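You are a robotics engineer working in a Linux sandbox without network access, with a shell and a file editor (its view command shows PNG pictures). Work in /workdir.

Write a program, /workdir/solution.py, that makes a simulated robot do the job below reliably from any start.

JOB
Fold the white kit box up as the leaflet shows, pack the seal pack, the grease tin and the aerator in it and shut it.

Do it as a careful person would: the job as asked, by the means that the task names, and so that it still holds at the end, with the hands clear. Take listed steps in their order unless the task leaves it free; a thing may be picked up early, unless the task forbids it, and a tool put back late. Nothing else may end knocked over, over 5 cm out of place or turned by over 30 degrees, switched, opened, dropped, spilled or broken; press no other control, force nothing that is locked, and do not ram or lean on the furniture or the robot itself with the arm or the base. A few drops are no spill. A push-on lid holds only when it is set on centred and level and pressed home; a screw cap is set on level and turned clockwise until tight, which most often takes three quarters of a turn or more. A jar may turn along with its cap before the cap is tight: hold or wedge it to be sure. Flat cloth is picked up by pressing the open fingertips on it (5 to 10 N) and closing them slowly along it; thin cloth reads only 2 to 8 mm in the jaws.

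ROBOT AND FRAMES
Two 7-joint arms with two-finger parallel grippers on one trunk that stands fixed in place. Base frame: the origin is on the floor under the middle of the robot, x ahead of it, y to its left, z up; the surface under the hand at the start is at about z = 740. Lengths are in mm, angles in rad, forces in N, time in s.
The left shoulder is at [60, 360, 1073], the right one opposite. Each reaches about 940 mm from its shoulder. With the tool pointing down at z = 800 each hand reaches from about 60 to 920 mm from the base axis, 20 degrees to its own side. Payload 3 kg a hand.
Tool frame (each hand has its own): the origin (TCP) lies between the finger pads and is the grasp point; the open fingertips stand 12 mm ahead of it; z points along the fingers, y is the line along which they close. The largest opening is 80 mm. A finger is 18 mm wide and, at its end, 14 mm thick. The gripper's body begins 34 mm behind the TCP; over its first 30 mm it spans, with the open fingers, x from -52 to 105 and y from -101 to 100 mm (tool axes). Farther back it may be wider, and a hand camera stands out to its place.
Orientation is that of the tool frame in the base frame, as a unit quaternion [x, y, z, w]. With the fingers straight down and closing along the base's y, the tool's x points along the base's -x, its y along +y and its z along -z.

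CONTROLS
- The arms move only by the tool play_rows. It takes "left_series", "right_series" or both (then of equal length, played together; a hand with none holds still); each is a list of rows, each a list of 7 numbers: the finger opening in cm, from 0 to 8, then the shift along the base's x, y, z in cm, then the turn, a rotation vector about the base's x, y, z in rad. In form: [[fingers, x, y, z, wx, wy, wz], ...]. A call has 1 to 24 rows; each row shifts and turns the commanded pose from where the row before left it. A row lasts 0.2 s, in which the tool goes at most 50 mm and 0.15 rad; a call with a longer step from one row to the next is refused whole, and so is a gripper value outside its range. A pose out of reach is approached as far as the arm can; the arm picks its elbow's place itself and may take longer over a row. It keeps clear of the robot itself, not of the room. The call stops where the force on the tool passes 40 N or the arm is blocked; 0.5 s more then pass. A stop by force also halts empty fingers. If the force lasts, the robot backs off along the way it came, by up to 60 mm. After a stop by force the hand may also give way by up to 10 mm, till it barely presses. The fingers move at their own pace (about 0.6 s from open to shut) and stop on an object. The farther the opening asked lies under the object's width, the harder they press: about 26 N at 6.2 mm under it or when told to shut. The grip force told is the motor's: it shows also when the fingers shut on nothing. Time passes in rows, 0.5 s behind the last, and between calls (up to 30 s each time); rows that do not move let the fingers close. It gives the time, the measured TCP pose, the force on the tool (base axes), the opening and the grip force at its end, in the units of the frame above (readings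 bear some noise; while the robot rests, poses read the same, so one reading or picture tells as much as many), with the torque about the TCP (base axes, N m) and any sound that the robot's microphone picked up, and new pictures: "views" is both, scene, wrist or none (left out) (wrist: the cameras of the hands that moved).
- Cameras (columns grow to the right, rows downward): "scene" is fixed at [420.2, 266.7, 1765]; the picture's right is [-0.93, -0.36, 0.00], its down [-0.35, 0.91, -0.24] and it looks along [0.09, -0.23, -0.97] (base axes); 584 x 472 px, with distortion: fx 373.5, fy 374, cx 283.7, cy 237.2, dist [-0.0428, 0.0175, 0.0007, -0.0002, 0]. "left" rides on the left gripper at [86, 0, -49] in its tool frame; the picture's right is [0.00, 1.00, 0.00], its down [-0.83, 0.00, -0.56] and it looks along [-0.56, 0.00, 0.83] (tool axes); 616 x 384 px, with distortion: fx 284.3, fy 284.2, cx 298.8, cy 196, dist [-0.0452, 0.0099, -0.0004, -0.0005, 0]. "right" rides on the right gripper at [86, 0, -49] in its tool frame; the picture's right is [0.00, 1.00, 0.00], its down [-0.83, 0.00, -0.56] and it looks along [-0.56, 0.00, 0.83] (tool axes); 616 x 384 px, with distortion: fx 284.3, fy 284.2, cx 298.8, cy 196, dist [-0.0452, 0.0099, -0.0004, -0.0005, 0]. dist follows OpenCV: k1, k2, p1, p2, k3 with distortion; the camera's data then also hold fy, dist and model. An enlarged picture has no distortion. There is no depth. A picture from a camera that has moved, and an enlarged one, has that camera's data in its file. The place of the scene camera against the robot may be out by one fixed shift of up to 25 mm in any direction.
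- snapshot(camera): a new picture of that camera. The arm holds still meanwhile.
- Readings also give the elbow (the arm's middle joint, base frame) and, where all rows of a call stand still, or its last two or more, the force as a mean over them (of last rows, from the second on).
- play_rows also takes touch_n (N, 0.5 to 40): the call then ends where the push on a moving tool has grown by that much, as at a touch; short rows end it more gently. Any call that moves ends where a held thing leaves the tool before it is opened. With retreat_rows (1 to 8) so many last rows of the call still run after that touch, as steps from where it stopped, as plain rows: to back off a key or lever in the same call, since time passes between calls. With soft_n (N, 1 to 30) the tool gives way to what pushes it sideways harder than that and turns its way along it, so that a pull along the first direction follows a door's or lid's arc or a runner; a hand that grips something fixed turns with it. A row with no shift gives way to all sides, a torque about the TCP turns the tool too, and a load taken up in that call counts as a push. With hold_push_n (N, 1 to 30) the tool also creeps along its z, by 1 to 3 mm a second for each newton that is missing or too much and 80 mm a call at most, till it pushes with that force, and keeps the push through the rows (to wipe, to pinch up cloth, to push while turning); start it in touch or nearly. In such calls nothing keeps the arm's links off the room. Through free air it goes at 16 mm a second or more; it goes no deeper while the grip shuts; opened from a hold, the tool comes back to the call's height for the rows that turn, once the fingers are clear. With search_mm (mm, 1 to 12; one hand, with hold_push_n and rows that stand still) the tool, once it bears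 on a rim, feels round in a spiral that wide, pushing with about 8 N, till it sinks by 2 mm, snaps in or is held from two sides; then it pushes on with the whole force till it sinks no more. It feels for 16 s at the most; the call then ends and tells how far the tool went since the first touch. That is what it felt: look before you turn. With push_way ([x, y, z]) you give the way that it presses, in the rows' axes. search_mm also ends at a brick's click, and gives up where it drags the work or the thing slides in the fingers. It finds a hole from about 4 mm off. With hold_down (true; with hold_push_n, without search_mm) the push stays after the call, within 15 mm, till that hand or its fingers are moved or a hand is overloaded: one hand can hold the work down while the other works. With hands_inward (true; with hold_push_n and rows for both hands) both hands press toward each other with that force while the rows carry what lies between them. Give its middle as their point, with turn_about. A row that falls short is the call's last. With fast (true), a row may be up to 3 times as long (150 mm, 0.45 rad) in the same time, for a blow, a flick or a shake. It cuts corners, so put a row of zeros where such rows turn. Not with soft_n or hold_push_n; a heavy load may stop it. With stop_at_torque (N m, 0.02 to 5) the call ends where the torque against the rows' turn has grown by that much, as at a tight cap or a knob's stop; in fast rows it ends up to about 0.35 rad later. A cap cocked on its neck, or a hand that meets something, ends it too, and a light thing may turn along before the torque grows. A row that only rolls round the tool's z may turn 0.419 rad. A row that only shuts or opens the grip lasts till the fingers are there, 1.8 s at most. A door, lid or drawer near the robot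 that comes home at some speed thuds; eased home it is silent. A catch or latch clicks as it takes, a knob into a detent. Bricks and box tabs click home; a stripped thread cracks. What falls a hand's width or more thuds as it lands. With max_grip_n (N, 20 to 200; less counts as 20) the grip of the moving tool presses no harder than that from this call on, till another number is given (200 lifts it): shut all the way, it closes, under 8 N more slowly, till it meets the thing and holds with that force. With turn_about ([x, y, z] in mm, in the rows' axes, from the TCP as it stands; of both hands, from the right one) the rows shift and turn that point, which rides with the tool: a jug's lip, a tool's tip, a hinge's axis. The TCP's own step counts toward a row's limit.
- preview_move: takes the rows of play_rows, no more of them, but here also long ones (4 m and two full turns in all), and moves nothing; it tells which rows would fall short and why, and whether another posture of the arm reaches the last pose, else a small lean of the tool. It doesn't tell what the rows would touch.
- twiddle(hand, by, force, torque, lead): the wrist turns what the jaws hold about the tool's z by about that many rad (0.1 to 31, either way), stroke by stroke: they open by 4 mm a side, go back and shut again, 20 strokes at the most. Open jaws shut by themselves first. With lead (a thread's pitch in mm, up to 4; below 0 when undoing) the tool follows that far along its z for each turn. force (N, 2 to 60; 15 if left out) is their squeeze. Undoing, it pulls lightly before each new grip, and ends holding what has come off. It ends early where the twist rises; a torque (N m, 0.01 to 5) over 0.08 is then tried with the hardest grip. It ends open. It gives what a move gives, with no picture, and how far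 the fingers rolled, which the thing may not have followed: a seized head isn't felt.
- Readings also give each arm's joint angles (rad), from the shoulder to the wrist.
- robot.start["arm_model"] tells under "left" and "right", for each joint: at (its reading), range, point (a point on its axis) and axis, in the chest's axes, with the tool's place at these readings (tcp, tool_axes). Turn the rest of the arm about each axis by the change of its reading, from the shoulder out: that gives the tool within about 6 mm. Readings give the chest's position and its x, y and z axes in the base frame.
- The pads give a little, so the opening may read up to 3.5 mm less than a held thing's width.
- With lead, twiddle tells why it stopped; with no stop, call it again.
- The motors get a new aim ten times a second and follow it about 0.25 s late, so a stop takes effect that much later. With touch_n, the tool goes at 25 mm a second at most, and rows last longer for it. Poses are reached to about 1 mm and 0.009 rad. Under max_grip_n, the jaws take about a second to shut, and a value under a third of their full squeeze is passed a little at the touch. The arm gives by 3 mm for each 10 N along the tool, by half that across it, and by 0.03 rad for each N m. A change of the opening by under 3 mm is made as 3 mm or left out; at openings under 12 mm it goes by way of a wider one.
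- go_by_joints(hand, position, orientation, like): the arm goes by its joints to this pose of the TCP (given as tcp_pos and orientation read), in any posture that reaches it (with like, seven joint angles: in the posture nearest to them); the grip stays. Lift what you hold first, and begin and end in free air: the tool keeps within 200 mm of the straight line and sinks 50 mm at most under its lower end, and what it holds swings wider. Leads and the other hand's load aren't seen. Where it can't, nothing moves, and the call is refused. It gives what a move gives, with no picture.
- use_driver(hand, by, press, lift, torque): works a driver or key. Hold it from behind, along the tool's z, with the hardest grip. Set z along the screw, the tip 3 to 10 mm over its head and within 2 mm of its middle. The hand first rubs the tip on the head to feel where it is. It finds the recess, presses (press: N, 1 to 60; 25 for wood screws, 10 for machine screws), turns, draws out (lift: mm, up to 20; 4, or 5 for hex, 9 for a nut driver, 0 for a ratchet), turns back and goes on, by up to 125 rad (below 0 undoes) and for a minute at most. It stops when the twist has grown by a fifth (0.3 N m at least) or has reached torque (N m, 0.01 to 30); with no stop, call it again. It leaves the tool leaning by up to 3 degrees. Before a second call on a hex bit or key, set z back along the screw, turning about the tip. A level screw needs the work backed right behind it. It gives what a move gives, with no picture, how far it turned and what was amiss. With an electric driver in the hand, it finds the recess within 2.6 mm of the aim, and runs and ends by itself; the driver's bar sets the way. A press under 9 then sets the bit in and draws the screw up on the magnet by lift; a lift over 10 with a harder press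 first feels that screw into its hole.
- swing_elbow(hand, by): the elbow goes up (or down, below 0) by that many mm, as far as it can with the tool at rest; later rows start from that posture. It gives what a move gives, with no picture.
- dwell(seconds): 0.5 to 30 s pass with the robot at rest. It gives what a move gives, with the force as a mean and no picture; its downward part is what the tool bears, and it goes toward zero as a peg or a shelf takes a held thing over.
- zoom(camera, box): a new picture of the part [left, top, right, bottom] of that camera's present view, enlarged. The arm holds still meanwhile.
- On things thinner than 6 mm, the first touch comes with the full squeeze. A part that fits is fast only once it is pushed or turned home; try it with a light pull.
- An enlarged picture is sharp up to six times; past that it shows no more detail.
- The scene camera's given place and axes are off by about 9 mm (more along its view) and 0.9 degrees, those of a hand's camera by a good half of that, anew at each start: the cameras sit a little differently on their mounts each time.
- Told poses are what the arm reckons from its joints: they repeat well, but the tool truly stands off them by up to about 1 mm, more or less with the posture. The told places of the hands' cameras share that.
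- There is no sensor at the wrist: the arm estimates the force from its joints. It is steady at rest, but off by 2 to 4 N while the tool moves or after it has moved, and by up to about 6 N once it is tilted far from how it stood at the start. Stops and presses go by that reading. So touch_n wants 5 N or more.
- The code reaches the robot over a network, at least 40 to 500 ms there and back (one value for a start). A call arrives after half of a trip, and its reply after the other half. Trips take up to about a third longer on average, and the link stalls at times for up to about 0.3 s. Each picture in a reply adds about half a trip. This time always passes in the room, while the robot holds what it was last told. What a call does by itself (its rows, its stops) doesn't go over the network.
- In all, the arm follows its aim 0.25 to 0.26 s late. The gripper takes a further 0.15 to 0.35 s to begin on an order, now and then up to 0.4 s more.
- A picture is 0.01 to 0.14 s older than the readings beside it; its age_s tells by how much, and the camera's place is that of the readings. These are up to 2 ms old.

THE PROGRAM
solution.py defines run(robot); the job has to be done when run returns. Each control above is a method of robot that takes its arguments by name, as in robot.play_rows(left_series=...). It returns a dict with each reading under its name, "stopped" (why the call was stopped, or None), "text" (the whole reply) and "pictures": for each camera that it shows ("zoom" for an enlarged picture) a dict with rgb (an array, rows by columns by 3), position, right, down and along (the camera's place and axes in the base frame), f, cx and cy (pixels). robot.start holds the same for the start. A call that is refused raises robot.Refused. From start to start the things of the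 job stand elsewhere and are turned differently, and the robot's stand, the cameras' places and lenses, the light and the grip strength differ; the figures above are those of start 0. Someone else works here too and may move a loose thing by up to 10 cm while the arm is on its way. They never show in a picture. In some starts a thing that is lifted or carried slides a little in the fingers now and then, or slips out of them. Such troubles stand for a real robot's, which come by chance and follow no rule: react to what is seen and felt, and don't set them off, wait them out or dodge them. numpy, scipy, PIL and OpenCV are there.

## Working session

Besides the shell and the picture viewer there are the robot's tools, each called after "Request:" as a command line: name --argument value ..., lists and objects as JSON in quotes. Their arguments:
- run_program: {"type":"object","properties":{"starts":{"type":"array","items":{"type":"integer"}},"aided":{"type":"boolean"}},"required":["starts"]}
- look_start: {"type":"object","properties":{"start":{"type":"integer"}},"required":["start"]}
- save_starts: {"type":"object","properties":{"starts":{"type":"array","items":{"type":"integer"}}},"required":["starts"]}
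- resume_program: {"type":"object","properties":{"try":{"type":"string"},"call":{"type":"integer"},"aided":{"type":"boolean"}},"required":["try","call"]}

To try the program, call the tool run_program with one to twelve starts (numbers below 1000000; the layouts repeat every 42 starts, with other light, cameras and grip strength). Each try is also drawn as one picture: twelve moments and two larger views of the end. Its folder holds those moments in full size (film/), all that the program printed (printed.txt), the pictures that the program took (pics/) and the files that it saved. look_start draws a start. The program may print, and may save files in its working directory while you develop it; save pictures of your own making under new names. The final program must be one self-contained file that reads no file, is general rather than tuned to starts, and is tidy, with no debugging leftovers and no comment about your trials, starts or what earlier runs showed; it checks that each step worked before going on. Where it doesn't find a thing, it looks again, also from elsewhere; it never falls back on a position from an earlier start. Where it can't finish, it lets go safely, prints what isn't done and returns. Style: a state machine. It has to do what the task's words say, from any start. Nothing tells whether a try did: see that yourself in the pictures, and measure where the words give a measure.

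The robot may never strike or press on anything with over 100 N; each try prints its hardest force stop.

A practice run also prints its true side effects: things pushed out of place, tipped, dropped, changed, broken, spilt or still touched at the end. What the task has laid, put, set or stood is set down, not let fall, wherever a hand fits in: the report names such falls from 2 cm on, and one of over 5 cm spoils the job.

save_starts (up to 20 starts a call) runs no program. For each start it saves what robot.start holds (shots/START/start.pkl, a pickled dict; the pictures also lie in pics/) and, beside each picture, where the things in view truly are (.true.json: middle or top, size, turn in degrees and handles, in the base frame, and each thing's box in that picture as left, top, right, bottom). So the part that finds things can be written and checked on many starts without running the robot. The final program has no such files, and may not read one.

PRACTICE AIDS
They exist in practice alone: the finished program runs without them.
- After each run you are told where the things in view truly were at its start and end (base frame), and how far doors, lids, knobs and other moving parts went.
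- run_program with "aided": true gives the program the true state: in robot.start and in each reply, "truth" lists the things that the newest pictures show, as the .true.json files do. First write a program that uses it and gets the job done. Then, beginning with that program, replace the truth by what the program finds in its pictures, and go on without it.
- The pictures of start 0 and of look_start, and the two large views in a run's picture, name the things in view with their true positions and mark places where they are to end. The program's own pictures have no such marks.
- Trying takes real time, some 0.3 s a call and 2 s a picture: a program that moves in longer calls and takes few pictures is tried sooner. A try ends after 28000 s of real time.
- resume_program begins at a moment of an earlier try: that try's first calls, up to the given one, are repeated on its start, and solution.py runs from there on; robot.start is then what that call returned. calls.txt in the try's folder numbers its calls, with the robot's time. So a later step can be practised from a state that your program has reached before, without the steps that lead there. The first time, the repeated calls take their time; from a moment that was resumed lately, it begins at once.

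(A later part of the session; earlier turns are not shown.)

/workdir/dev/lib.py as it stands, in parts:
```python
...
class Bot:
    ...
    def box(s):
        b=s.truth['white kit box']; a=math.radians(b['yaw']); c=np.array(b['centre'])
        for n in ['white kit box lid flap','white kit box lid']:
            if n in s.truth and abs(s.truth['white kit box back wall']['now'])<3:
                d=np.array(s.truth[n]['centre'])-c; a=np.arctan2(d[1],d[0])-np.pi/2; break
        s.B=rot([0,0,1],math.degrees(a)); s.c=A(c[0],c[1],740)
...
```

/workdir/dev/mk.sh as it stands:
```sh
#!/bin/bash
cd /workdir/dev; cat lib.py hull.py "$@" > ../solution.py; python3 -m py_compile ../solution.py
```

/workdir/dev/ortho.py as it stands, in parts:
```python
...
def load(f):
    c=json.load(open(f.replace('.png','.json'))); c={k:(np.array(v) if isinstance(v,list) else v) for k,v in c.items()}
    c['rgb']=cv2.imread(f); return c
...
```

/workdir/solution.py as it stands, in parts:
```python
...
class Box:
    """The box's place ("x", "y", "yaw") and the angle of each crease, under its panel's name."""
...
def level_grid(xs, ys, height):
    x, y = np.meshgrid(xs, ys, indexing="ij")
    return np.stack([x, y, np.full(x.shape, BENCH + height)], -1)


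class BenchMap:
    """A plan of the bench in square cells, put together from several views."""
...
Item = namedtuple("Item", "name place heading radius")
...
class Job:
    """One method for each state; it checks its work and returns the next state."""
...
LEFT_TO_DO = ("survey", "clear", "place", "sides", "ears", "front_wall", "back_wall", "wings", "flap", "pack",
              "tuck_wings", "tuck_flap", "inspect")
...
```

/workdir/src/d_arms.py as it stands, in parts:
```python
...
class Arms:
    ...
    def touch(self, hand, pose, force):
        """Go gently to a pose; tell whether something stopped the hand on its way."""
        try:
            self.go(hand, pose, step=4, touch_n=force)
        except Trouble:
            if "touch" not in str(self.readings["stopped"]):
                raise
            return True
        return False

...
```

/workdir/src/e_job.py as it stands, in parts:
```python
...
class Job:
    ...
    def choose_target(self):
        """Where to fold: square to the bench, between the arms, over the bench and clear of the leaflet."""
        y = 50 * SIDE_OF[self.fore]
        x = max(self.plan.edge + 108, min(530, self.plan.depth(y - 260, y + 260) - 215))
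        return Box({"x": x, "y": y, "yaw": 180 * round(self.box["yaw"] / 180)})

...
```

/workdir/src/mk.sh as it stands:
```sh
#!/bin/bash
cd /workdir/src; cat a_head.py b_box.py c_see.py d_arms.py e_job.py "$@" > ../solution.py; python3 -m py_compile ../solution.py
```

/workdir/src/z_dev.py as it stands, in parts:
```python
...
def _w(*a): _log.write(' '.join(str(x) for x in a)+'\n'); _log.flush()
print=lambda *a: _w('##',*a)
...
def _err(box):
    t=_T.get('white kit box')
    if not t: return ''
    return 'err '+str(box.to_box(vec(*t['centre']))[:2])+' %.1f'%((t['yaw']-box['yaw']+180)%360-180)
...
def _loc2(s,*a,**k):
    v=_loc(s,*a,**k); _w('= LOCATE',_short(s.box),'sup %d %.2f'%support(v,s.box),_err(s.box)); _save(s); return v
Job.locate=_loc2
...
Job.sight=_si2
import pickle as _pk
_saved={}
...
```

```bash
cd /workdir && sed -n 421,830p src/e_job.py; cat src/dry.py; cat pr.sh
```

```text
            swing = self.tilt(0, angle)
            point = heel + (swing @ self.box.axes @ (grip - heel)) @ self.box.axes + UP * lift
            return self.pose(point, swing @ self.tilt(-2.5 * angle) @ self.stance(aft, 90, 0, 20), gap)

        arms.go(aft, tipped(0, 40, 70))
        self.check_unmoved(fore)
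        arms.go(fore, finger(-215, 80, 10))
        arms.settle(aft)
        arms.go(aft, tipped(0, 40), step=15)
        self.grip_card(aft, "near side")
        arms.move({aft: [tipped(3.2)], fore: [finger(-215, 30, 10)]}, step=8)
        arms.settle(fore)
        arms.go(fore, finger(-212, 15.5, 10), step=8)
        arms.go(fore, finger(FRONT_END + 3.5, 15.5, 10), step=4)
        radius, angles = -FRONT_END - WALL_Y, steps(3.2, 0, 6)
        span = FLAP_END + WALL_Y
        arms.move({aft: [tipped(a) for a in angles],
                   fore: [finger(FLAP_END - span * cos(a) - math.sqrt(radius ** 2 - (31.5 - span * sin(a)) ** 2) + CARD,
                                 15.5, 10) for a in angles]})
        arms.go(aft, tipped(0, 0, -3))
        arms.go(fore, *[finger(-WALL_Y - radius * cos(a) + 16 * sin(10), radius * sin(a) - 16 * cos(10), 10)
                        for a in steps(18.5, 90, 12)[:-1]], finger(-WALL_Y, 83, 10))

    def roll_inner_wall(self):
        """Roll the inner wall over the ears, then pinch both walls together while the fingers rise."""
        arms, hand, finger = self.arms, self.fore, self.front_finger
        path = []
        for angle in np.linspace(10, 150, 15):
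            top = min(angle, 90) * 0.85
            y, z = (vec(-WALL_Y, 49.4) + 6.9 * vec(sin(top), cos(top)) +
                    (28 + 13 * min(1, angle / 140)) * vec(sin(angle), cos(angle)))
            lean = 10 * min(1, (150 - angle) / 50)
            if angle < 90:
                path.append(finger(y, z, lean))
            else:
                y -= 7 * (angle == 90)
                path.append(finger(y, z, lean, min(50, y + 98 + (150 - angle) / 4), pad=True))
        for start in range(0, len(path), 3):
            arms.go(hand, *path[start:start + 3], step=3.5)
        for gap, height in ((25, 13), (21.5, 14), (18, 16), (15, 18), (12, 20), (8, 21), (0, 21)):
            width = max(gap, 9.5)
            arms.go(hand, finger(-98.5 + width, height, 0, width, pad=True)._replace(gap=gap))
            arms.wait(0.5)
        arms.shift(hand, -8 * UP, step=2)
        arms.set_gap(hand, 26)

    # ---- back wall, wings and flap

    def tray_grip(self, pitch, gap=0.0, lift=0.0):
        return self.pose(pitched(vec(-SIDE_X, 0, 26 + lift), pitch), self.stance(self.fore, 90, 0, -15 - pitch), gap)

    def hold_tray(self, free=(), seeds=()):
        """The fore hand takes the tray by its near side and keeps it until the flap is folded."""
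        if self.tray_held:
            return
        self.park(*SIDE_OF)
        self.locate(free, seeds=seeds)
        self.arms.go(self.fore, self.tray_grip(0, 40, 55))
        self.check_unmoved(self.aft)
        self.arms.settle(self.fore)
        self.arms.go(self.fore, self.tray_grip(0, 40), step=15)
        self.grip_card(self.fore, "near side")
        self.tray_held = True

    def flap_grip(self, back, lid, flap, gap, x=-25.0, pitch=0.0, off=0.0, pull=0.0):
        """The aft hand's pose on the flap when the creases stand at these angles."""
        point = vec(x, WALL_Y, CARD / 2)
        for length, angle in ((WALL_HEIGHT, back), (LID_LENGTH + pull, back + lid), (21 + off, back + lid + flap)):
            point += length * vec(0, cos(angle), sin(angle))
        return self.pose(pitched(point, pitch), self.stance(self.aft, 0, 0, 90 - pitch - back - lid - flap), gap)

    def back_wall(self):
        """Tip the tray forward to get at the flap, then pull the lid upright by it."""
        arms, fore, aft, grip = self.arms, self.fore, self.aft, self.flap_grip
        self.hold_tray()
        arms.go(aft, self.pose((0, 400, 140), self.stance(aft, 45, 0, 30), 80), grip(-3, 0, 0, 80, pitch=22, off=45))
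        arms.settle(aft)
        arms.go(fore, *[self.tray_grip(pitch) for pitch in steps(0, 22, 6)])
        arms.go(aft, grip(-3, 0, 0, 80, pitch=22), step=20)
        self.grip_card(aft, "flap")
        pitches = steps(22, 0, 7)
        arms.move({fore: [self.tray_grip(pitch, 0, -4 * (pitch == 0)) for pitch in pitches],
                   aft: [grip(22 - pitch, 0, 0, 0, pitch=pitch, pull=(22 - pitch) / 8) for pitch in pitches]})
        self.box = self.box.changed({"back": 38, "lid": 22})
        arms.go(aft, *[grip(angle, 0, 0, 0, pull=3) for angle in steps(22, 90, 12)], grip(90, 12, -10, 0, pull=3))
        arms.wait(6)
        arms.go(aft, *[grip(90 - 30 * t, 12 + 38 * t, -10, 0) for t in steps(0, 1, 6)])
        arms.wait(6)
        self.check_grip(aft, "flap")
        arms.go(aft, grip(56, 38, 0, 0))
        arms.set_gap(aft, 80)
        arms.go(aft, grip(48, 26, 0, 80), step=15)
        self.draw_back(aft, 40)
        return self.wings

    def draw_back(self, hand, distance):
        self.arms.shift(hand, -distance * self.arms.aim[hand].rotation[:, 2], step=20)

    def measure_lid(self):
        """Find how the back wall and the lid stand, now that they have sprung back."""
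        free = ["back", "lid"] + [name for name in (("wing", FAR), ("wing", NEAR), "flap") if name in self.folded]
        seeds = [{"back": back, "lid": lid} for back in range(18, 66, 5) for lid in range(4, 45, 8)]
        self.hold_tray(free, seeds)
        self.arms.go(self.aft, self.pose((0, 150, 340), self.stance(self.aft, 0, 0, 10), 80))
        self.arms.settle(self.aft)
        self.locate(free, [self.aft], seeds)

    def wings(self):
        for side in (FAR, NEAR):
            if ("wing", side) not in self.folded:
                self.measure_lid()
                self.twist_wing(side)
        return self.flap

    def twist_wing(self, side):
        arms, hand = self.arms, self.aft
        back, slope = self.box["back"], self.box["back"] + self.box["lid"]
        along, inward = vec(0, cos(slope), sin(slope)), vec(0, -sin(slope), cos(slope))
        hinge = vec(WING_X * side, WALL_Y + WALL_HEIGHT * cos(back), CARD / 2 + WALL_HEIGHT * sin(back))

        def at(angle, gap, off=0.0):
            across = vec(side, 0, 0) * cos(angle) + inward * sin(angle)
            z, x = -along * cos(15) - across * sin(15), along * sin(15) - across * cos(15)
            return self.pose(hinge + 150 * along + 25 * across - off * z, tool_axes(self.way(*z), self.way(*x)), gap)

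        arms.go(hand, self.pose(hinge * vec(0, 1, 1) + 250 * along, self.stance(hand, 60, 0, 12), 80), at(0, 80, 95))
        arms.settle(hand)
        arms.go(hand, at(0, 80), step=20)
        self.grip_card(hand, "wing")
        arms.go(hand, *[at(angle, 0) for angle in steps(0, 104, 18)])
        arms.wait(8)
        self.check_grip(hand, "wing")
        arms.go(hand, *[at(angle, 0) for angle in steps(104, 62, 7)])
        self.folded.add(("wing", side))
        self.box = self.box.changed({("wing", side): 60})
        arms.set_gap(hand, 24)
        self.draw_back(hand, 95)

    def flap(self):
        arms, hand = self.arms, self.aft
        self.measure_lid()
        back, lid = self.box["back"], self.box["lid"]
        ease = max(0.0, back + lid - 58) / 2

        def at(eased, angle, gap, off=0.0):
            return self.flap_grip(back - ease * eased, lid - ease * eased, angle, gap, x=40, off=off)

        arms.go(hand, at(0, 0, 80, 45))
        arms.settle(hand)
        arms.go(hand, at(0, 0, 80), step=20)
        self.grip_card(hand, "flap")
        arms.go(hand, *[at(t, 95 * t, 0) for t in steps(0, 1, 18)])
        arms.wait(8)
        self.check_grip(hand, "flap")
        arms.go(hand, *[at(1 - t, 95 - 40 * t, 0) for t in steps(0, 1, 5)])
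        self.folded.add("flap")
        self.box = self.box.changed({"flap": 55})
        arms.set_gap(hand, 30)
        self.draw_back(hand, 70)
        self.park(hand)
        arms.set_gap(self.fore, 30)
        self.tray_held = False
        self.lift(self.fore)
        return self.pack

    # ---- the items

    def grasp_rotation(self, item, hand):
        """The way to hold the hand that keeps it clearest of the other things."""
        if item.heading is None:
            spins = np.arange(-30, 181, 15.0)
        else:
            spin = (180 - item.heading) * SIDE_OF[hand] % 180
            spins = [s for s in (spin - 180, spin, spin + 180) if -50 <= s <= 200]
        rims = np.vstack([RIMS[name][1] @ matrix.T + shift for name, (matrix, shift) in self.box.placements().items()])
        tall = self.plan.points[~self.plan.top & (self.plan.points[..., 0] > self.plan.edge + 150) &
                                (abs(self.plan.points[..., 1]) < 480)][::3]
        others = [other for other in self.items.values() if other.name != item.name]
        half = ITEMS[item.name].width / 2 + 12 + FINGER / 2

        def clearance(spin):
            x, y = upright(hand, spin)[:2, :2].T
            fingers = item.place + np.outer((-half, half), y)
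            body = item.place + np.array([y * k for k in range(-90, 91, 30)] + [x * 90, x * 50, -x * 35])
            gaps = [np.linalg.norm(fingers - other.place, axis=1).min() - other.radius - 12 for other in others]
            for points, obstacles, size in ((fingers, rims[rims[:, 2] > BENCH + 6, :2], 12),
                                            (body, rims[rims[:, 2] > BENCH + 54, :2], 25), (body, tall, 10)):
                if len(obstacles):
                    gaps.append(np.linalg.norm(points[:, None] - obstacles, axis=-1).min() - size)
            return min(gaps + [25]) - abs(spin - 70) / 50

        return upright(hand, max(spins, key=clearance))

    def sight(self, name, hand):
        """Measure an item with this hand's camera; tell how far it lies from where it was thought to be."""
        known = self.items[name]
        found = find_items(self.arms.view(hand), name, known.place, (170, 170))
        if not found:
            return None
        self.items[name] = min(found, key=lambda item: np.linalg.norm(item.place - known.place))
        return np.linalg.norm(self.items[name].place - known.place)

    def search(self, name):
        """Look for a lost item from several places."""
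        for x, y, z, spin, lean in SURVEY_POSES:
            self.arms.move({hand: [self.raised(hand, 300), Pose(vec(x, y * side, z), upright(hand, spin, lean), 80)]
                            for hand, side in SIDE_OF.items()})
            if self.spot(name, [self.arms.view(hand) for hand in SIDE_OF]):
                return
        raise Trouble(f"the {name} was not found")

    def pick(self, name, hand):
        """Take an item by its upper half; return the hand's rotation."""
        arms, width = self.arms, ITEMS[name].width

        def over(height, gap=None):
            return Pose(vec(*self.items[name].place, BENCH + height) - rotation @ FINGERTIPS, rotation, gap)

        travel = 260 if self.box["back"] else 130
        rotation = self.grasp_rotation(self.items[name], hand)
        arms.go(hand, self.raised(hand, travel), over(travel, 80))
        for height in (130, 130, 60, 60, 60):
            rotation = self.grasp_rotation(self.items[name], hand)
            arms.go(hand, over(height))
            moved = self.sight(name, hand)
            if moved is None:
                self.search(name)
                raise Trouble(f"the {name} was not where it had been")
            if moved > 25:
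                raise Trouble(f"the {name} has been moved")
            if height < 100 and moved < 4:
                break
        arms.settle(hand)
        rotation = self.grasp_rotation(self.items[name], hand)
        arms.go(hand, over(34, width + 24), step=15)
        if arms.touch(hand, over(8.5), 12):
            raise Trouble(f"a finger came down on something by the {name}")
        arms.set_gap(hand, 0, max_grip_n=20)
        if abs(arms.gap(hand) - width + 1) > 4:
            raise Trouble(f"the {name} is not between the fingers")
        self.carried = name, hand
        return rotation

    def carry(self, hand, place, rotation, height):
        """Carry the held item at this height, set it down at a place in the base frame and let go."""
        arms, (name, _) = self.arms, self.carried

        def over(lift):
            return Pose(place + UP * (8.5 + lift) - rotation @ FINGERTIPS, rotation)

        arms.go(hand, self.raised(hand, 0), self.raised(hand, height + 8.5 + TIP), over(height), over(min(height, 60)),
                step=25)
        arms.settle(hand)
        arms.go(hand, over(min(height, 16)), step=12)
        arms.touch(hand, over(-2), 6)
        arms.set_gap(hand, ITEMS[name].width + 12)
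        self.carried = None
        arms.go(hand, over(90), step=25, max_grip_n=200)

    def pack(self):
        self.park(*SIDE_OF)
        self.locate(("back", "lid"))
        name = next((name for name in ITEMS if name not in self.packed), None)
        if name is None:
            return self.tuck_wings
        kind = ITEMS[name]
        hand = self.fore if self.box.to_box(vec(*self.items[name].place, 0))[1] < 60 else self.aft
        self.pick(name, hand)
        slot = self.box.to_base((*kind.slot, CARD))
        self.carry(hand, slot, self.stance(hand, 90), 70 if hand == self.fore else 250)
        self.items[name] = self.items[name]._replace(place=slot[:2])
        self.arms.go(hand, self.pose((*kind.slot, 130), self.stance(hand, 90), 80))
        moved = self.sight(name, hand)
        if moved is None or moved > 20:
            raise Trouble(f"the {name} is not in its place in the box")
        self.packed.append(name)
        return self.pack

    # ---- shutting

    def tuck_wings(self):
        """Bring the lid over, squeeze its wings in from both sides and lower them between the side walls."""
        arms, fore, aft = self.arms, self.fore, self.aft
        along, wide, shut = 125, 63, 21

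        def lid_finger(point, lean=45.0):
            rotation = self.stance(aft, 90, 15, lean)
            return self.pose(point, rotation, 80, pad_tip(rotation, self.way(1, 0, 0), 80))

        def wing_finger(opening, x):
            rotation = self.stance(fore, 90, -20, 30)
            return self.pose(lid_point(opening, -x, along + 10, -16), rotation, 80,
                             back_tip(rotation, self.way(1, 0, 0), 80))

        def wall_finger(height):
            rotation = self.stance(fore, 90, 0, -30)
            return self.pose((0, -93, height), rotation, 0, lowest_tip(rotation))

        self.park(*SIDE_OF)
        self.locate(("back", "lid"))
        arms.go(aft, lid_finger((48, 310, 280), 20), lid_finger((48, 300, 150)), lid_finger((48, 255, 115)))
        arms.go(fore, wall_finger(130))
        self.check_unmoved(fore)
        arms.go(fore, wall_finger(66))
        arms.settle(*SIDE_OF)
        arms.go(fore, wall_finger(47), step=4)
        arms.go(aft, *map(lid_finger, [(48, 185, 125), (48, 140, 150), lid_point(90, 48, 112, 1.4),
                                       lid_point(75, 48, 118, 1.4), lid_point(wide, 48, along, 1.4)]), step=10)
        arms.go(fore, self.raised(fore, 0), self.pose((-60, -150, 130), self.stance(fore, 90, 0, -10), 80),
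                self.pose((-190, -60, 170), self.stance(fore, 90, -10)), wing_finger(wide, 125))
        arms.settle(*SIDE_OF)
        idle = self.felt(fore)
        arms.move({aft: [lid_finger(lid_point(wide, 3.5, along, 1.4))], fore: [wing_finger(wide, 81)]}, step=4)
        for openings in np.split(steps(wide, shut, 18), 3):
            if abs(self.felt(fore) - idle)[0] > 22:
                raise Trouble("the wings do not go in between the side walls")
            arms.move({aft: [lid_finger(lid_point(a, 3.5, along, 1.4), min(45, a)) for a in openings],
                       fore: [wing_finger(a, 81) for a in openings]})
        arms.move({aft: [lid_finger(lid_point(shut, 30, along, 1.4), shut)], fore: [wing_finger(shut, 115)]}, step=8)
        self.box = self.box.changed({"back": 87, "lid": 93 - shut, ("wing", NEAR): 88, ("wing", FAR): 88})
        return self.tuck_flap

    def tuck_flap(self):
        """With the aft hand as a stop behind the box, bend the flap under and press the lid home."""
        arms, fore, aft = self.arms, self.fore, self.aft
        ajar, caught = 21, 10.5

        def stop(y, height):
            rotation = self.stance(aft, 90, 0, 12)
            return self.pose((0, y, height), rotation, 0, vec(-9, 0, TIP))

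        def astride(opening, along, gap, above=1.4):
            rotation = self.stance(fore, 0, 0, opening - 20)
            return self.pose(lid_point(opening, 0, along, above), rotation, gap,
                             pad_tip(rotation, self.way(0, -1, 0), gap))

        self.park(*SIDE_OF)
        self.locate(("back", "lid", "flap"), seeds=[{"lid": lid} for lid in range(40, 80, 4)])
        arms.move({aft: [stop(130, 150), stop(125, 40)],
                   fore: [self.pose((0, -120, 270), self.stance(fore, 0), 80), astride(ajar, 150, 80, 70)]})
        arms.settle(*SIDE_OF)
        arms.move({aft: [stop(97, 40)], fore: [astride(ajar, 150, 80)]}, step=8)
        arms.go(fore, *[astride(ajar, 150 - 22 * t, 80 - 30 * t) for t in steps(0, 1, 10)])
        arms.go(fore, *[astride(a, 128, 50) for a in steps(ajar, caught, 7)])
        arms.go(fore, astride(caught, 160, 50), step=8)
        arms.go(fore, *[astride(a, 160, 50) for a in steps(caught, -1.2, 7)])
        arms.wait(5)
        arms.shift(fore, 60 * UP, step=10)
        arms.go(aft, stop(125, 40), step=10)
        self.box = self.box.changed({"back": 88, "lid": 92, "flap": 88})
        return self.inspect

    def inspect(self):
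        self.park(*SIDE_OF)
        self.locate(("back", "lid"), seeds=[{"lid": lid} for lid in range(60, 96, 4)])
        if self.box["back"] + self.box["lid"] < 175:
            raise Trouble("the lid does not stay shut")
        return None

    # ---- when a step fails

    def let_go(self):
        """Set down what is carried, open the hands and take them up and away from the work."""
        arms = self.arms
        if self.carried:
            name, hand = self.carried
            self.carried = None
            if arms.gap(hand) > ITEMS[name].width / 2:
                arms.touch(hand, Pose(vec(*arms.aim[hand].position[:2], BENCH + 6 + TIP)), 6)
                self.items[name] = self.items[name]._replace(place=arms.position(hand)[:2])
        self.tray_held = False
        arms.move({hand: [Pose(gap=max(arms.aim[hand].gap, min(80, arms.gap(hand) + 22)))] for hand in SIDE_OF},
                  max_grip_n=200)
        for hand in sorted(SIDE_OF, key=lambda hand: -arms.position(hand)[2]):
            if arms.position(hand)[2] < BENCH + 250:
                self.draw_back(hand, 50)
                arms.go(hand, self.raised(hand, 270))
            arms.go(hand, self.standby(hand))


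LEFT_TO_DO = ("survey", "clear", "place", "sides", "ears", "front_wall", "back_wall", "wings", "flap", "pack",
              "tuck_wings", "tuck_flap", "inspect")


def run(robot):
    job = Job(robot)
    state, visits, failures = job.survey, {}, {}
    while state:
        name = state.__name__
        visits[name] = visits.get(name, 0) + 1
        if visits[name] > 9 or failures.get(name, 0) > 0:
            print("Not done:", ", ".join(LEFT_TO_DO[LEFT_TO_DO.index(name):]))
            return
        try:
            state = state()
        except Trouble as trouble:
            print(f"{name}: {trouble}")
            failures[name] = failures.get(name, 0) + 1
            try:
                job.let_go()
            except Trouble as second:
                print(f"while letting go: {second}")
    print("The box is folded, packed and shut.")
import sys,pickle,numpy as np,os,inspect
from scipy.spatial.transform import Rotation as Rot
sys.path.insert(0,'/workdir/dev'); os.chdir('/tmp')
from kin import Arm
exec(compile(''.join(open('/workdir/src/'+f).read() for f in('a_head.py','b_box.py','c_see.py','d_arms.py','e_job.py')),'sol','exec'))
SPH=vec(*[(0,y,z,27) for y in(-75,-50,-25,0,25,50,75) for z in(-60,-84)],(-40,0,-60,24),(86,0,-64,24),(55,0,-75,18),(0,0,-125,48),(0,0,-170,48),(0,0,-215,50),(0,0,-5,18))
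def hull(arm,p,R):
    pts=p+SPH[:,:3]@R.T; w=p-R[:,2]*207; j=arm.P[4]; el=arm.P[3]
    a=[(w+j)/2]+[j+(el-j)*k for k in(0,.12,.24,.36,.5,.75,1)]
    return np.vstack([pts,a]),np.r_[SPH[:,3],[55]*len(a)]
class Fake:
    class Refused(Exception): pass
    def __init__(s):
        s.start=pickle.load(open('/workdir/shots/24/start.pkl','rb')); s.st=dict(s.start); s.st['text']=''; s.st['heard']='click'; s.n=0; s.arm={h:Arm(s.start,h) for h in SIDE_OF}; s.out={}
    def play_rows(s,left_series=None,right_series=None,**k):
        s.n+=1; fs=[f for f in inspect.stack(0)[1:] if isinstance(f.frame.f_locals.get('self'),Job) and f.function not in('park','lift','draw_back')]; tag=f'{fs[0].function}:{fs[0].lineno}' if fs else 'x'
        o=s.out.setdefault(tag,[1e9,None,0,9,''])
        for i in range(len(left_series or right_series)):
            hs=[]
            for h,r in(('left',left_series),('right',right_series)):
                if r:
                    r=np.array(r[i]); assert np.linalg.norm(r[1:4])<=5.001 and np.linalg.norm(r[4:])<=0.1501 and 0<=r[0]<=8,(tag,r)
                    s.st[h+'_tcp_pos']=list(np.array(s.st[h+'_tcp_pos'])+10*r[1:4]); s.st[h+'_finger_gap']=max(r[0]*10,s.w)
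                    s.st[h+'_orientation']=list((Rot.from_rotvec(r[4:])*Rot.from_quat(s.st[h+'_orientation'])).as_quat())
                p,R=np.array(s.st[h+'_tcp_pos']),Rot.from_quat(s.st[h+'_orientation']).as_matrix()
                if r is not None or not hasattr(s.arm[h],'P'):
                    e,m,j=s.arm[h].track(p,R,6); o[2]=max(o[2],e)
                    if m<o[3]: o[3]=m; o[4]=f'{h[0]}{j}'
                hs.append(hull(s.arm[h],p,R))
            D=np.linalg.norm(hs[0][0][:,None]-hs[1][0][None],axis=2)-hs[0][1][:,None]-hs[1][1][None]
            if D.min()<o[0]: o[0]=D.min(); o[1]=tuple(int(x) for x in np.unravel_index(D.argmin(),D.shape))
        return dict(s.st)
    def dwell(s,**k): return dict(s.st)
    w=2.5
Job.locate=Job.check_unmoved=lambda *a,**k:None
Arms.view=lambda *a:None
Job.sight=lambda *a:0
LIM=float(sys.argv[1])
for at in [tuple(map(float,a.split(','))) for a in sys.argv[2:]]:
    f=Fake(); j=Job(f); j.box=Box(dict(zip(PLACE,at))); sg=SIDE_OF[j.fore]
    class P: points=np.array([[[2000.,0]]]); top=np.zeros((1,1),bool); edge=0
    j.plan=P; j.items={n:Item(n,vec(*p),h,30) for n,p,h in(('seal pack',(560,450),30),('grease tin',(700,450),None),('aerator',(600,-450),None))}
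    for x,y,z,spin,lean in SURVEY_POSES: j.arms.move({hand:[Pose(vec(x,y*side,z),upright(hand,spin,lean),80)] for hand,side in SIDE_OF.items()})
    j.calibration_views(); bc=Job.break_crease; j.break_crease=lambda side: bc(j,side) or True
    for st in(j.sides,j.ears,j.front_wall,j.back_wall,j.wings,j.flap): st()
    for n in ITEMS: f.w=ITEMS[n].width; j.pack()
    f.w=2.5
    for st in(j.tuck_wings,j.tuck_flap,j.inspect): st()
    print(at,'calls',f.n,'; '.join(f'{t}'+(f' clear {o[0]:.0f}{o[1]}' if o[0]<LIM else '')+(f' ERR {o[2]:.0f}' if o[2]>3 else '')+(f' {o[4]} {o[3]:.2f}' if o[3]<0.05 else '') for t,o in f.out.items() if o[0]<LIM or o[2]>3 or o[3]<0.05),flush=True)
#!/bin/bash
d=$(ls -d /workdir/runs/* | sort -V | tail -${1:-1} | head -1); echo $d; cat $d/log.txt $d/printed.txt 2>/dev/null| sed 's/  */ /g;s/\[ /[/g;s/ \]/]/g' | cut -c1-300
```

```bash
cd /workdir/src && time python3 dry.py 8 480,100,180 530,80,180 560,100,180 600,100,180 640,100,180 530,130,180 2>&1 | tail -8
```

```text
(480.0, 100.0, 180.0) calls 213 roll_inner_wall:1003 clear 4(0, 14); roll_inner_wall:1006 clear 6(0, 14); twist_wing:1090 r4 0.00; twist_wing:1092 r4 0.03; flap:1116 ERR 124 r1 0.00; flap:1119 ERR 89 r1 0.00; carry:1215 ERR 136 r1 0.00; carry:1218 ERR 214 r1 0.00; carry:1219 ERR 217 r1 0.00; carry:1220 ERR 216 r1 0.00; carry:1222 ERR 214 r1 0.00; pack:1236 ERR 121 r1 0.00; tuck_wings:1263 ERR 131 r1 0.00; tuck_wings:1273 l4 0.05; tuck_wings:1281 r1 0.00; tuck_wings:1283 r1 0.00; tuck_flap:1301 r1 0.01
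(530.0, 80.0, 180.0) calls 213 roll_inner_wall:1003 clear 4(0, 14); roll_inner_wall:1006 clear 6(0, 14); twist_wing:1090 r4 0.01; twist_wing:1092 r4 0.02
(560.0, 100.0, 180.0) calls 213 roll_inner_wall:1003 clear 4(0, 14); roll_inner_wall:1006 clear 6(0, 14)
(600.0, 100.0, 180.0) calls 213 roll_inner_wall:1003 clear 4(0, 14); roll_inner_wall:1006 clear 6(0, 14); twist_wing:1092 r7 0.00
(640.0, 100.0, 180.0) calls 213 roll_inner_wall:1003 clear 4(0, 14); roll_inner_wall:1006 clear 6(0, 14); twist_wing:1092 ERR 10 r7 0.00; tuck_wings:1283 ERR 11; tuck_flap:1301 ERR 24
(530.0, 130.0, 180.0) calls 213 roll_inner_wall:1003 clear 4(0, 14); roll_inner_wall:1006 clear 6(0, 14)
real	0m23.360s
user	0m23.141s
sys	0m0.096s
```

```bash
cd /workdir/src && sed -i 's/y = 50 \* SIDE_OF\[self.fore\]/y = 100 * SIDE_OF[self.fore]/; s/min(530, self.plan.depth/min(555, self.plan.depth/' e_job.py && ./mk.sh z_dev.py && cd .. && cat dev/lay.py | head -30 && python3 dev/lay.py $(seq 0 41) 2>&1 | cut -c1-220 | head -50
```

```text
from ortho import *
tiles=[]
for s in map(int,sys.argv[1:]):
    c=load(f'/workdir/shots/{s}/pics/000_scene.png')
    im,m=ortho(c,(0,0),0,(250,1200),(-850,850),0.33,740)
    for cam in('left','right'):
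        i2,m2=ortho(load(f'/workdir/shots/{s}/pics/000_{cam}.png'),(0,0),0,(250,1200),(-850,850),0.33,740)
        im[m2&~m]=i2[m2&~m]
    im=np.ascontiguousarray(im[::-1,::-1])
    for x in range(300,1200,100):
        r=int((1200-x)*.33); cv2.line(im,(0,r),(8,r),(0,255,255)); cv2.putText(im,str(x),(8,r+3),0,0.3,(0,255,255))
    for y in range(-800,850,200):
        r=int((850-y)*.33); cv2.line(im,(r,0),(r,8),(0,255,255)); cv2.putText(im,str(y),(r-10,18),0,0.3,(0,255,255))
    cv2.putText(im,str(s),(520,300),0,0.7,(0,255,255),2)
    tiles.append(im)
cv2.imwrite('/workdir/m0.png',np.vstack([np.hstack(tiles[i:i+3]) for i in range(0,len(tiles),3)]))
```

Request:
run_program --starts '[24]' --aided true

```text
start 24: the program ran to its end; ended at 48 s after 32 calls; force stops 0; side effects: none; picture: runs/061_start24/film.png
truly, at the start (base frame, mm): white kit box middle [580.0, 10.0, 741.0], turned 176.0 degrees; seal pack middle [757.0, 238.0, 750.0], turned 52.0 degrees; white kit box inside top [580.0, 8.0, 743.0], turned 176.0 degrees; grease tin middle [816.0, 340.0, 750.0], turned -145.0 degrees; aerator middle [653.0, -572.0, 749.0], turned 133.0 degrees; white kit box left lid wing middle [667.0, -237.0, 741.0], turned to 0.0 degrees (shut 90.0, open 0.0); white kit box lid middle [561.0, -226.0, 741.0], turned to 0.0 degrees (shut 90.0, open 0.0); white kit box inner wall middle [594.0, 184.0, 741.0], turned to 0.0 degrees (shut 90.0, open 0.0); white kit box wall top middle [591.0, 157.0, 741.0], turned to -0.0 degrees (shut 90.0, open 0.0); white kit box lid flap middle [553.0, -336.0, 741.0], turned to 0.0 degrees (shut 90.0, open 0.0); white kit box front wall middle [589.0, 130.0, 741.0], turned to -0.0 degrees (shut 90.0,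 open 0.0); white kit box back wall middle [570.0, -111.0, 741.0], turned to -0.0 degrees (shut 90.0, open 0.0); white kit box right front ear middle [474.0, 141.0, 741.0], turned to -0.0 degrees (shut 90.0, open 0.0); white kit box left back ear middle [686.0, -119.0, 741.0], turned to 0.0 degrees (shut 90.0, open 0.0); white kit box right lid wing middle [456.0, -221.0, 741.0], turned to 0.0 degrees (shut 90.0, open 0.0); white kit box left front ear middle [705.0, 123.0, 741.0], turned to -0.0 degrees (shut 90.0, open 0.0)
truly, at the end (base frame, mm): white kit box middle [580.0, 10.0, 741.0], turned 176.0 degrees; seal pack middle [788.0, 451.0, 750.0], turned 52.0 degrees; white kit box inside top [580.0, 8.0, 743.0], turned 176.0 degrees; grease tin middle [816.0, 340.0, 750.0], turned -145.0 degrees; aerator middle [653.0, -572.0, 749.0], turned 133.0 degrees; white kit box lid flap middle [553.0, -336.0, 741.0], turned to 0.0 degrees (shut 90.0, open 0.0); white kit box lid middle [561.0, -226.0, 741.0], turned to 0.0 degrees (shut 90.0, open 0.0); white kit box right lid wing middle [456.0, -221.0, 741.0], turned to 0.0 degrees (shut 90.0, open 0.0); white kit box left lid wing middle [667.0, -237.0, 741.0], turned to 0.0 degrees (shut 90.0, open 0.0); white kit box inner wall middle [594.0, 184.0, 741.0], turned to 0.0 degrees (shut 90.0, open 0.0); white kit box wall top middle [591.0, 157.0, 741.0], turned to -0.0 degrees (shut 90.0, open 0.0); white kit box right front ear middle [474.0, 141.0, 741.0], turned to -0.0 degrees (shut 90.0, open 0.0); white kit box front wall middle [589.0, 130.0, 741.0], turned to -0.0 degrees (shut 90.0, open 0.0); white kit box back wall middle [570.0, -111.0, 741.0], turned to -0.0 degrees (shut 90.0, open 0.0); white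 kit box right back ear middle [455.0, -101.0, 741.0], turned to 0.0 degrees (shut 90.0, open 0.0); white kit box left back ear middle [686.0, -119.0, 741.0], turned to 0.0 degrees (shut 90.0, open 0.0)
truly, parts that move: white kit box left lid wing turns from 90 (shut) to 0 (open) degrees: 0 at the start, 0 to 0 on the way, 0 at the end; white kit box lid turns from 90 (shut) to 0 (open) degrees: 0 at the start, 0 to 0 on the way, 0 at the end; white kit box inner wall turns from 90 (shut) to 0 (open) degrees: 0 at the start, 0 to 0 on the way, 0 at the end; white kit box wall top turns from 90 (shut) to 0 (open) degrees: -0 at the start, -0 to -0 on the way, -0 at the end; white kit box lid flap turns from 90 (shut) to 0 (open) degrees: 0 at the start, 0 to 0 on the way, 0 at the end; white kit box front wall turns from 90 (shut) to 0 (open) degrees: -0 at the start, -0 to -0 on the way, -0 at the end; white kit box back wall turns from 90 (shut) to 0 (open) degrees: -0 at the start, -0 to -0 on the way, -0 at the end; white kit box right front ear turns from 90 (shut) to 0 (open) degrees: -0 at the start, -0 to -0 on the way, -0 at the end
```

```bash
cd /workdir && ./pr.sh; ls runs/061_start24 runs/061_start24/pics | head -50
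```

```text
/workdir/runs/061_start24
1 survey:703 F[1 -0 -2]g80.0 A[-1 -1 0]g80.0 box@580,10,741/176/0 pack@757,238,750/52/0 tin@816,340,750/-145/0 aerator@653,-572,749/133/0 
4 calibration_views<survey:730 F[-1 -0 1]g80.0 A[-2 -1 1]g80.0 
7 calibration_views<survey:730 F[-1 1 -0]g80.0 A[-2 -1 1]g80.0 
10 calibration_views<survey:730 F[-1 0 1]g80.0 A[-1 -0 1]g80.0 
= SURVEY x=579.0 y=11.6 yaw=175.6 err [1.1 1.5] 0.4 edge 440.0 depth 828.0 target 555 {'l': array([1.2, 3.5, -1.3, 0.1, -0.2, -0.7]), 'r': array([-2.4, -2.4, 14.2, 0.2, 0.3, -0.4])} [(array([751.8, 236.3]), 56), (array([803.5, 343.6]), None), (array([651., -568.]), None)]
13 clear:776 F[-1 -0 1]g80.0 A[-0 -1 2]g80.0 
14 pick<clear:1185 F[-1 -0 -0]g80.0 A[0 -0 2]g80.0 
15 pick<clear:1188 F[-1 -0 -0]g80.0 A[0 -0 2]g80.0 
= SIGHT seal pack 5.9 [756.7 239.6] err [-0.3 1.6] -3.4
17 pick<clear:1188 F[0 -0 -1]g80.0 A[1 -1 1]g80.0 
= SIGHT seal pack 1.5 [756.2 238.2] err [-0.8 0.2] 0.8
19 pick<clear:1188 F[-0 0 0]g80.0 A[-0 -2 0]g80.0 
= SIGHT seal pack 0.9 [757.1 238.] err [0.1 0.] 0.6
21 pick<clear:1199 F[-1 -0 0]g69.0 A[-1 -1 1]g80.0 
22 pick<clear:1200 F[0 0 0]g69.0 A[-1 -1 1]g80.0 
23 pick<clear:1202 F[0 0 0]g43.5 A[-1 -1 1]g80.0 
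24 carry<clear:1215 F[-0 1 -0]g43.5 A[-1 -0 0]g80.0 pack@787,452,789/53/0 
25 carry<clear:1218 F[-0 1 0]g43.5 A[-1 0 1]g80.0 pack@787,451,766/52/1 
26 carry<clear:1219 F[-1 -0 1]g43.5 A[-1 0 1]g80.0 pack@787,451,750/52/0 STOP stopped in row 5 (left hand): the force on the tool changed by as much as was asked; the commanded pose now lies on the row's line, as far along as th 
## clear: stopped in row 5 (left hand): the force on the tool changed by as much as was asked; the commanded pose now lies on the row's line, as far along as the tool got
27 let_go:1333 F[-2 0 4]g43.5 A[-0 1 1]g80.0 
28 let_go:1336 F[-1 -0 0]g65.5 A[-1 1 1]g80.0 
29 let_go:1342 F[-1 -0 0]g65.5 A[-1 0 1]g80.0 
30 draw_back<let_go:1061 F[-0 -0 -0]g65.5 A[-1 1 1]g80.0 
31 let_go:1341 F[0 -1 -0]g65.5 A[-0 -0 1]g80.0 
32 let_go:1342 F[0 0 1]g80.0 A[-0 -0 1]g80.0 
## Not done: clear, place, sides, ears, front_wall, back_wall, wings, flap, pack, tuck_wings, tuck_flap, inspect
runs/061_start24:
calls.txt
film
film.png
log.txt
pics
printed.txt
solution.py

runs/061_start24/pics:
000_left.json
000_left.png
000_right.json
000_right.png
000_scene.json
000_scene.png
002_left.json
002_left.png
003_right.json
003_right.png
006_left.json
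006_left.png
007_right.json
007_right.png
009_left.json
009_left.png
010_right.json
010_right.png
013_left.json
013_left.png
014_right.json
014_right.png
019_left.json
019_left.png
022_left.json
022_left.png
024_left.json
024_left.png
```

```bash
cd /workdir && cut -c1-150 runs/061_start24/calls.txt | head -20; sed -i 's/if "touch" not in str(self.readings\["stopped"\]):/if "as much as was asked" not in str(self.readings["stopped"]):/' src/d_arms.py; grep -n "as much" src/d_arms.py
cat > src/res.py <<'E'
"""python3 res.py RUN CALL STATE : build solution.py that resumes in STATE with the knowledge saved at or before CALL"""
import sys,pickle,glob,os,subprocess,base64
run,call,state=sys.argv[1],int(sys.argv[2]),sys.argv[3]
d=glob.glob(f'/workdir/runs/{int(run):03d}_*')[0]
S=pickle.load(open(d+'/states.pkl','rb')); k=max(n for n in S if n<=call); print(d,'state of call',k)
open('/tmp/resume.py','w').write(f'''
import base64 as _b
_RES=_pk.loads(_b.b64decode({base64.b64encode(pickle.dumps(S[k]))!r})); _STATE={state!r}; _N={call}
_resume()
''')
subprocess.run(['/workdir/src/mk.sh','z_dev.py','/tmp/resume.py'])
E
python3 - <<'E'
import re
p='/workdir/src/z_dev.py'; s=open(p).read()
s=s[:s.index('import pickle as _pk')]+'''import pickle as _pk, zlib as _z
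_saved={}
def _save(s):
    _saved[getattr(s.arms,'n',0)]=dict(box=s.box and s.box.values,mounts={h:m.copy() for h,m in s.arms.mounts.items()},items={n:tuple(i) for n,i in s.items.items()},
      rest={k:_pk.loads(_pk.dumps(v)) for k,v in s.__dict__.items() if k not in('arms','box','plan','target','items') and not callable(v)},target=s.target and s.target.values,
      aim={h:tuple(p) for h,p in s.arms.aim.items()},plan=s.plan and (s.plan.edge,_z.compress(_pk.dumps(s.plan.top))))
    _pk.dump(_saved,open('states.pkl','wb'))
def _wrap(name):
    f=getattr(Job,name)
    def g(s):
        _w('>>',name,'at',getattr(s.arms,'n',0),'clock',s.arms.readings.get('clock')); _save(s); return f(s)
    g.__name__=name; setattr(Job,name,g)
for _n in LEFT_TO_DO: _wrap(_n)
def _resume():
    i=Job.__init__
    def init(s,robot):
        i(s,robot); r=_RES; s.arms.n=_N
        s.box=Box(r['box']); s.target=Box(r['target']); s.arms.mounts.update(r['mounts']); s.items={n:Item(*v) for n,v in r['items'].items()}; s.__dict__.update(r['rest'])
        s.plan=BenchMap.__new__(BenchMap); s.plan.points=level_grid(BenchMap.XS,BenchMap.YS,1)[...,:2]; s.plan.edge=r['plan'][0]; s.plan.top=_pk.loads(_z.decompress(r['plan'][1])); s.plan.bench=s.plan.top
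        for h,p in r['aim'].items(): s.arms.aim[h]=s.arms.aim[h]._replace(gap=p[2])
        s.survey=getattr(s,_STATE)
    Job.__init__=init
'''
s=s.replace("_err(s.box)); _save(s); return v","_err(s.box)); return v")
open(p,'w').write(s)
E
cd src && ./mk.sh z_dev.py
```

```text
1 1.7 s play_rows
2 2.0 s snapshot
3 2.5 s snapshot
4 5.3 s play_rows
5 5.6 s snapshot
6 6.1 s snapshot
7 9.2 s play_rows
8 9.5 s snapshot
9 10.0 s snapshot
10 13.1 s play_rows
11 13.4 s snapshot
12 13.9 s snapshot
13 18.4 s play_rows
14 20.8 s play_rows
15 21.8 s play_rows
16 22.1 s snapshot
17 23.4 s play_rows
18 23.8 s snapshot
19 25.3 s play_rows
20 25.6 s snapshot
93:            if "as much as was asked" not in str(self.readings["stopped"]):
```

Request:
run_program --starts '[24]' --aided true

```text
start 24: the program ran to its end; ended at 289 s after 143 calls; force stops 0; side effects: kit box lid is still touched; picture: runs/062_start24/film.png
truly, at the start (base frame, mm): white kit box middle [580.0, 10.0, 741.0], turned 176.0 degrees; seal pack middle [757.0, 238.0, 750.0], turned 52.0 degrees; white kit box inside top [580.0, 8.0, 743.0], turned 176.0 degrees; grease tin middle [816.0, 340.0, 750.0], turned -145.0 degrees; aerator middle [653.0, -572.0, 749.0], turned 133.0 degrees; white kit box left lid wing middle [667.0, -237.0, 741.0], turned to 0.0 degrees (shut 90.0, open 0.0); white kit box lid middle [561.0, -226.0, 741.0], turned to 0.0 degrees (shut 90.0, open 0.0); white kit box inner wall middle [594.0, 184.0, 741.0], turned to 0.0 degrees (shut 90.0, open 0.0); white kit box wall top middle [591.0, 157.0, 741.0], turned to -0.0 degrees (shut 90.0, open 0.0); white kit box lid flap middle [553.0, -336.0, 741.0], turned to 0.0 degrees (shut 90.0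, open 0.0); white kit box front wall middle [589.0, 130.0, 741.0], turned to -0.0 degrees (shut 90.0, open 0.0); white kit box back wall middle [570.0, -111.0, 741.0], turned to -0.0 degrees (shut 90.0, open 0.0); white kit box right front ear middle [474.0, 141.0, 741.0], turned to -0.0 degrees (shut 90.0, open 0.0); white kit box left back ear middle [686.0, -119.0, 741.0], turned to 0.0 degrees (shut 90.0, open 0.0); white kit box right lid wing middle [456.0, -221.0, 741.0], turned to 0.0 degrees (shut 90.0, open 0.0); white kit box left front ear middle [705.0, 123.0, 741.0], turned to -0.0 degrees (shut 90.0, open 0.0)
truly, at the end (base frame, mm): white kit box middle [564.0, 94.0, 742.0], turned 177.0 degrees; seal pack middle [789.0, 451.0, 750.0], turned 53.0 degrees; white kit box inside top [564.0, 93.0, 743.0], turned 177.0 degrees; grease tin middle [816.0, 340.0, 750.0], turned -145.0 degrees; aerator middle [653.0, -572.0, 749.0], turned 133.0 degrees; white kit box lid middle [551.0, -142.0, 741.0], turned to 1.1 degrees (shut 90.0, open 0.0); white kit box right back ear middle [491.0, 0.0, 769.0], turned to 79.7 degrees (shut 90.0, open 0.0); white kit box back wall middle [558.0, -26.0, 742.0], turned to -1.4 degrees (shut 90.0, open 0.0); white kit box lid flap middle [545.0, -253.0, 742.0], turned to 0.1 degrees (shut 90.0, open 0.0); white kit box left lid wing middle [657.0, -151.0, 742.0], turned to 0.1 degrees (shut 90.0, open 0.0); white kit box right lid wing middle [446.0, -139.0, 742.0], turned to 0.1 degrees (shut 90.0, open 0.0); white kit box right side middle [470.0, 99.0, 766.0], turned to 83.8 degrees (shut 90.0, open 0.0); white kit box left back ear middle [627.0, -7.0, 770.0], turned to 80.3 degrees (shut 90.0, open 0.0); white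 kit box left side middle [659.0, 89.0, 766.0], turned to 82.5 degrees (shut 90.0, open 0.0); white kit box right front ear middle [504.0, 196.0, 768.0], turned to 79.3 degrees (shut 90.0, open 0.0); white kit box left front ear middle [635.0, 189.0, 769.0], turned to 79.3 degrees (shut 90.0, open 0.0)
truly, parts that move: white kit box left lid wing turns from 90 (shut) to 0 (open) degrees: 0 at the start, 0 to 0.1 on the way, 0.1 at the end; white kit box lid turns from 90 (shut) to 0 (open) degrees: 0 at the start, 0 to 4.7 on the way, 1.1 at the end; white kit box inner wall turns from 90 (shut) to 0 (open) degrees: 0 at the start, 0 to 0 on the way, -0 at the end; white kit box wall top turns from 90 (shut) to 0 (open) degrees: -0 at the start, -0 to -0 on the way, -0 at the end; white kit box lid flap turns from 90 (shut) to 0 (open) degrees: 0 at the start, 0 to 0.1 on the way, 0.1 at the end; white kit box front wall turns from 90 (shut) to 0 (open) degrees: -0 at the start, -0 to 0.7 on the way, 0.6 at the end; white kit box back wall turns from 90 (shut) to 0 (open) degrees: -0 at the start, -2.9 to 1.3 on the way, -1.4 at the end; white kit box right front ear turns from 90 (shut) to 0 (open) degrees: -0 at the start, -10.8 to 134.4 on the way, 79.3 at the end
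```

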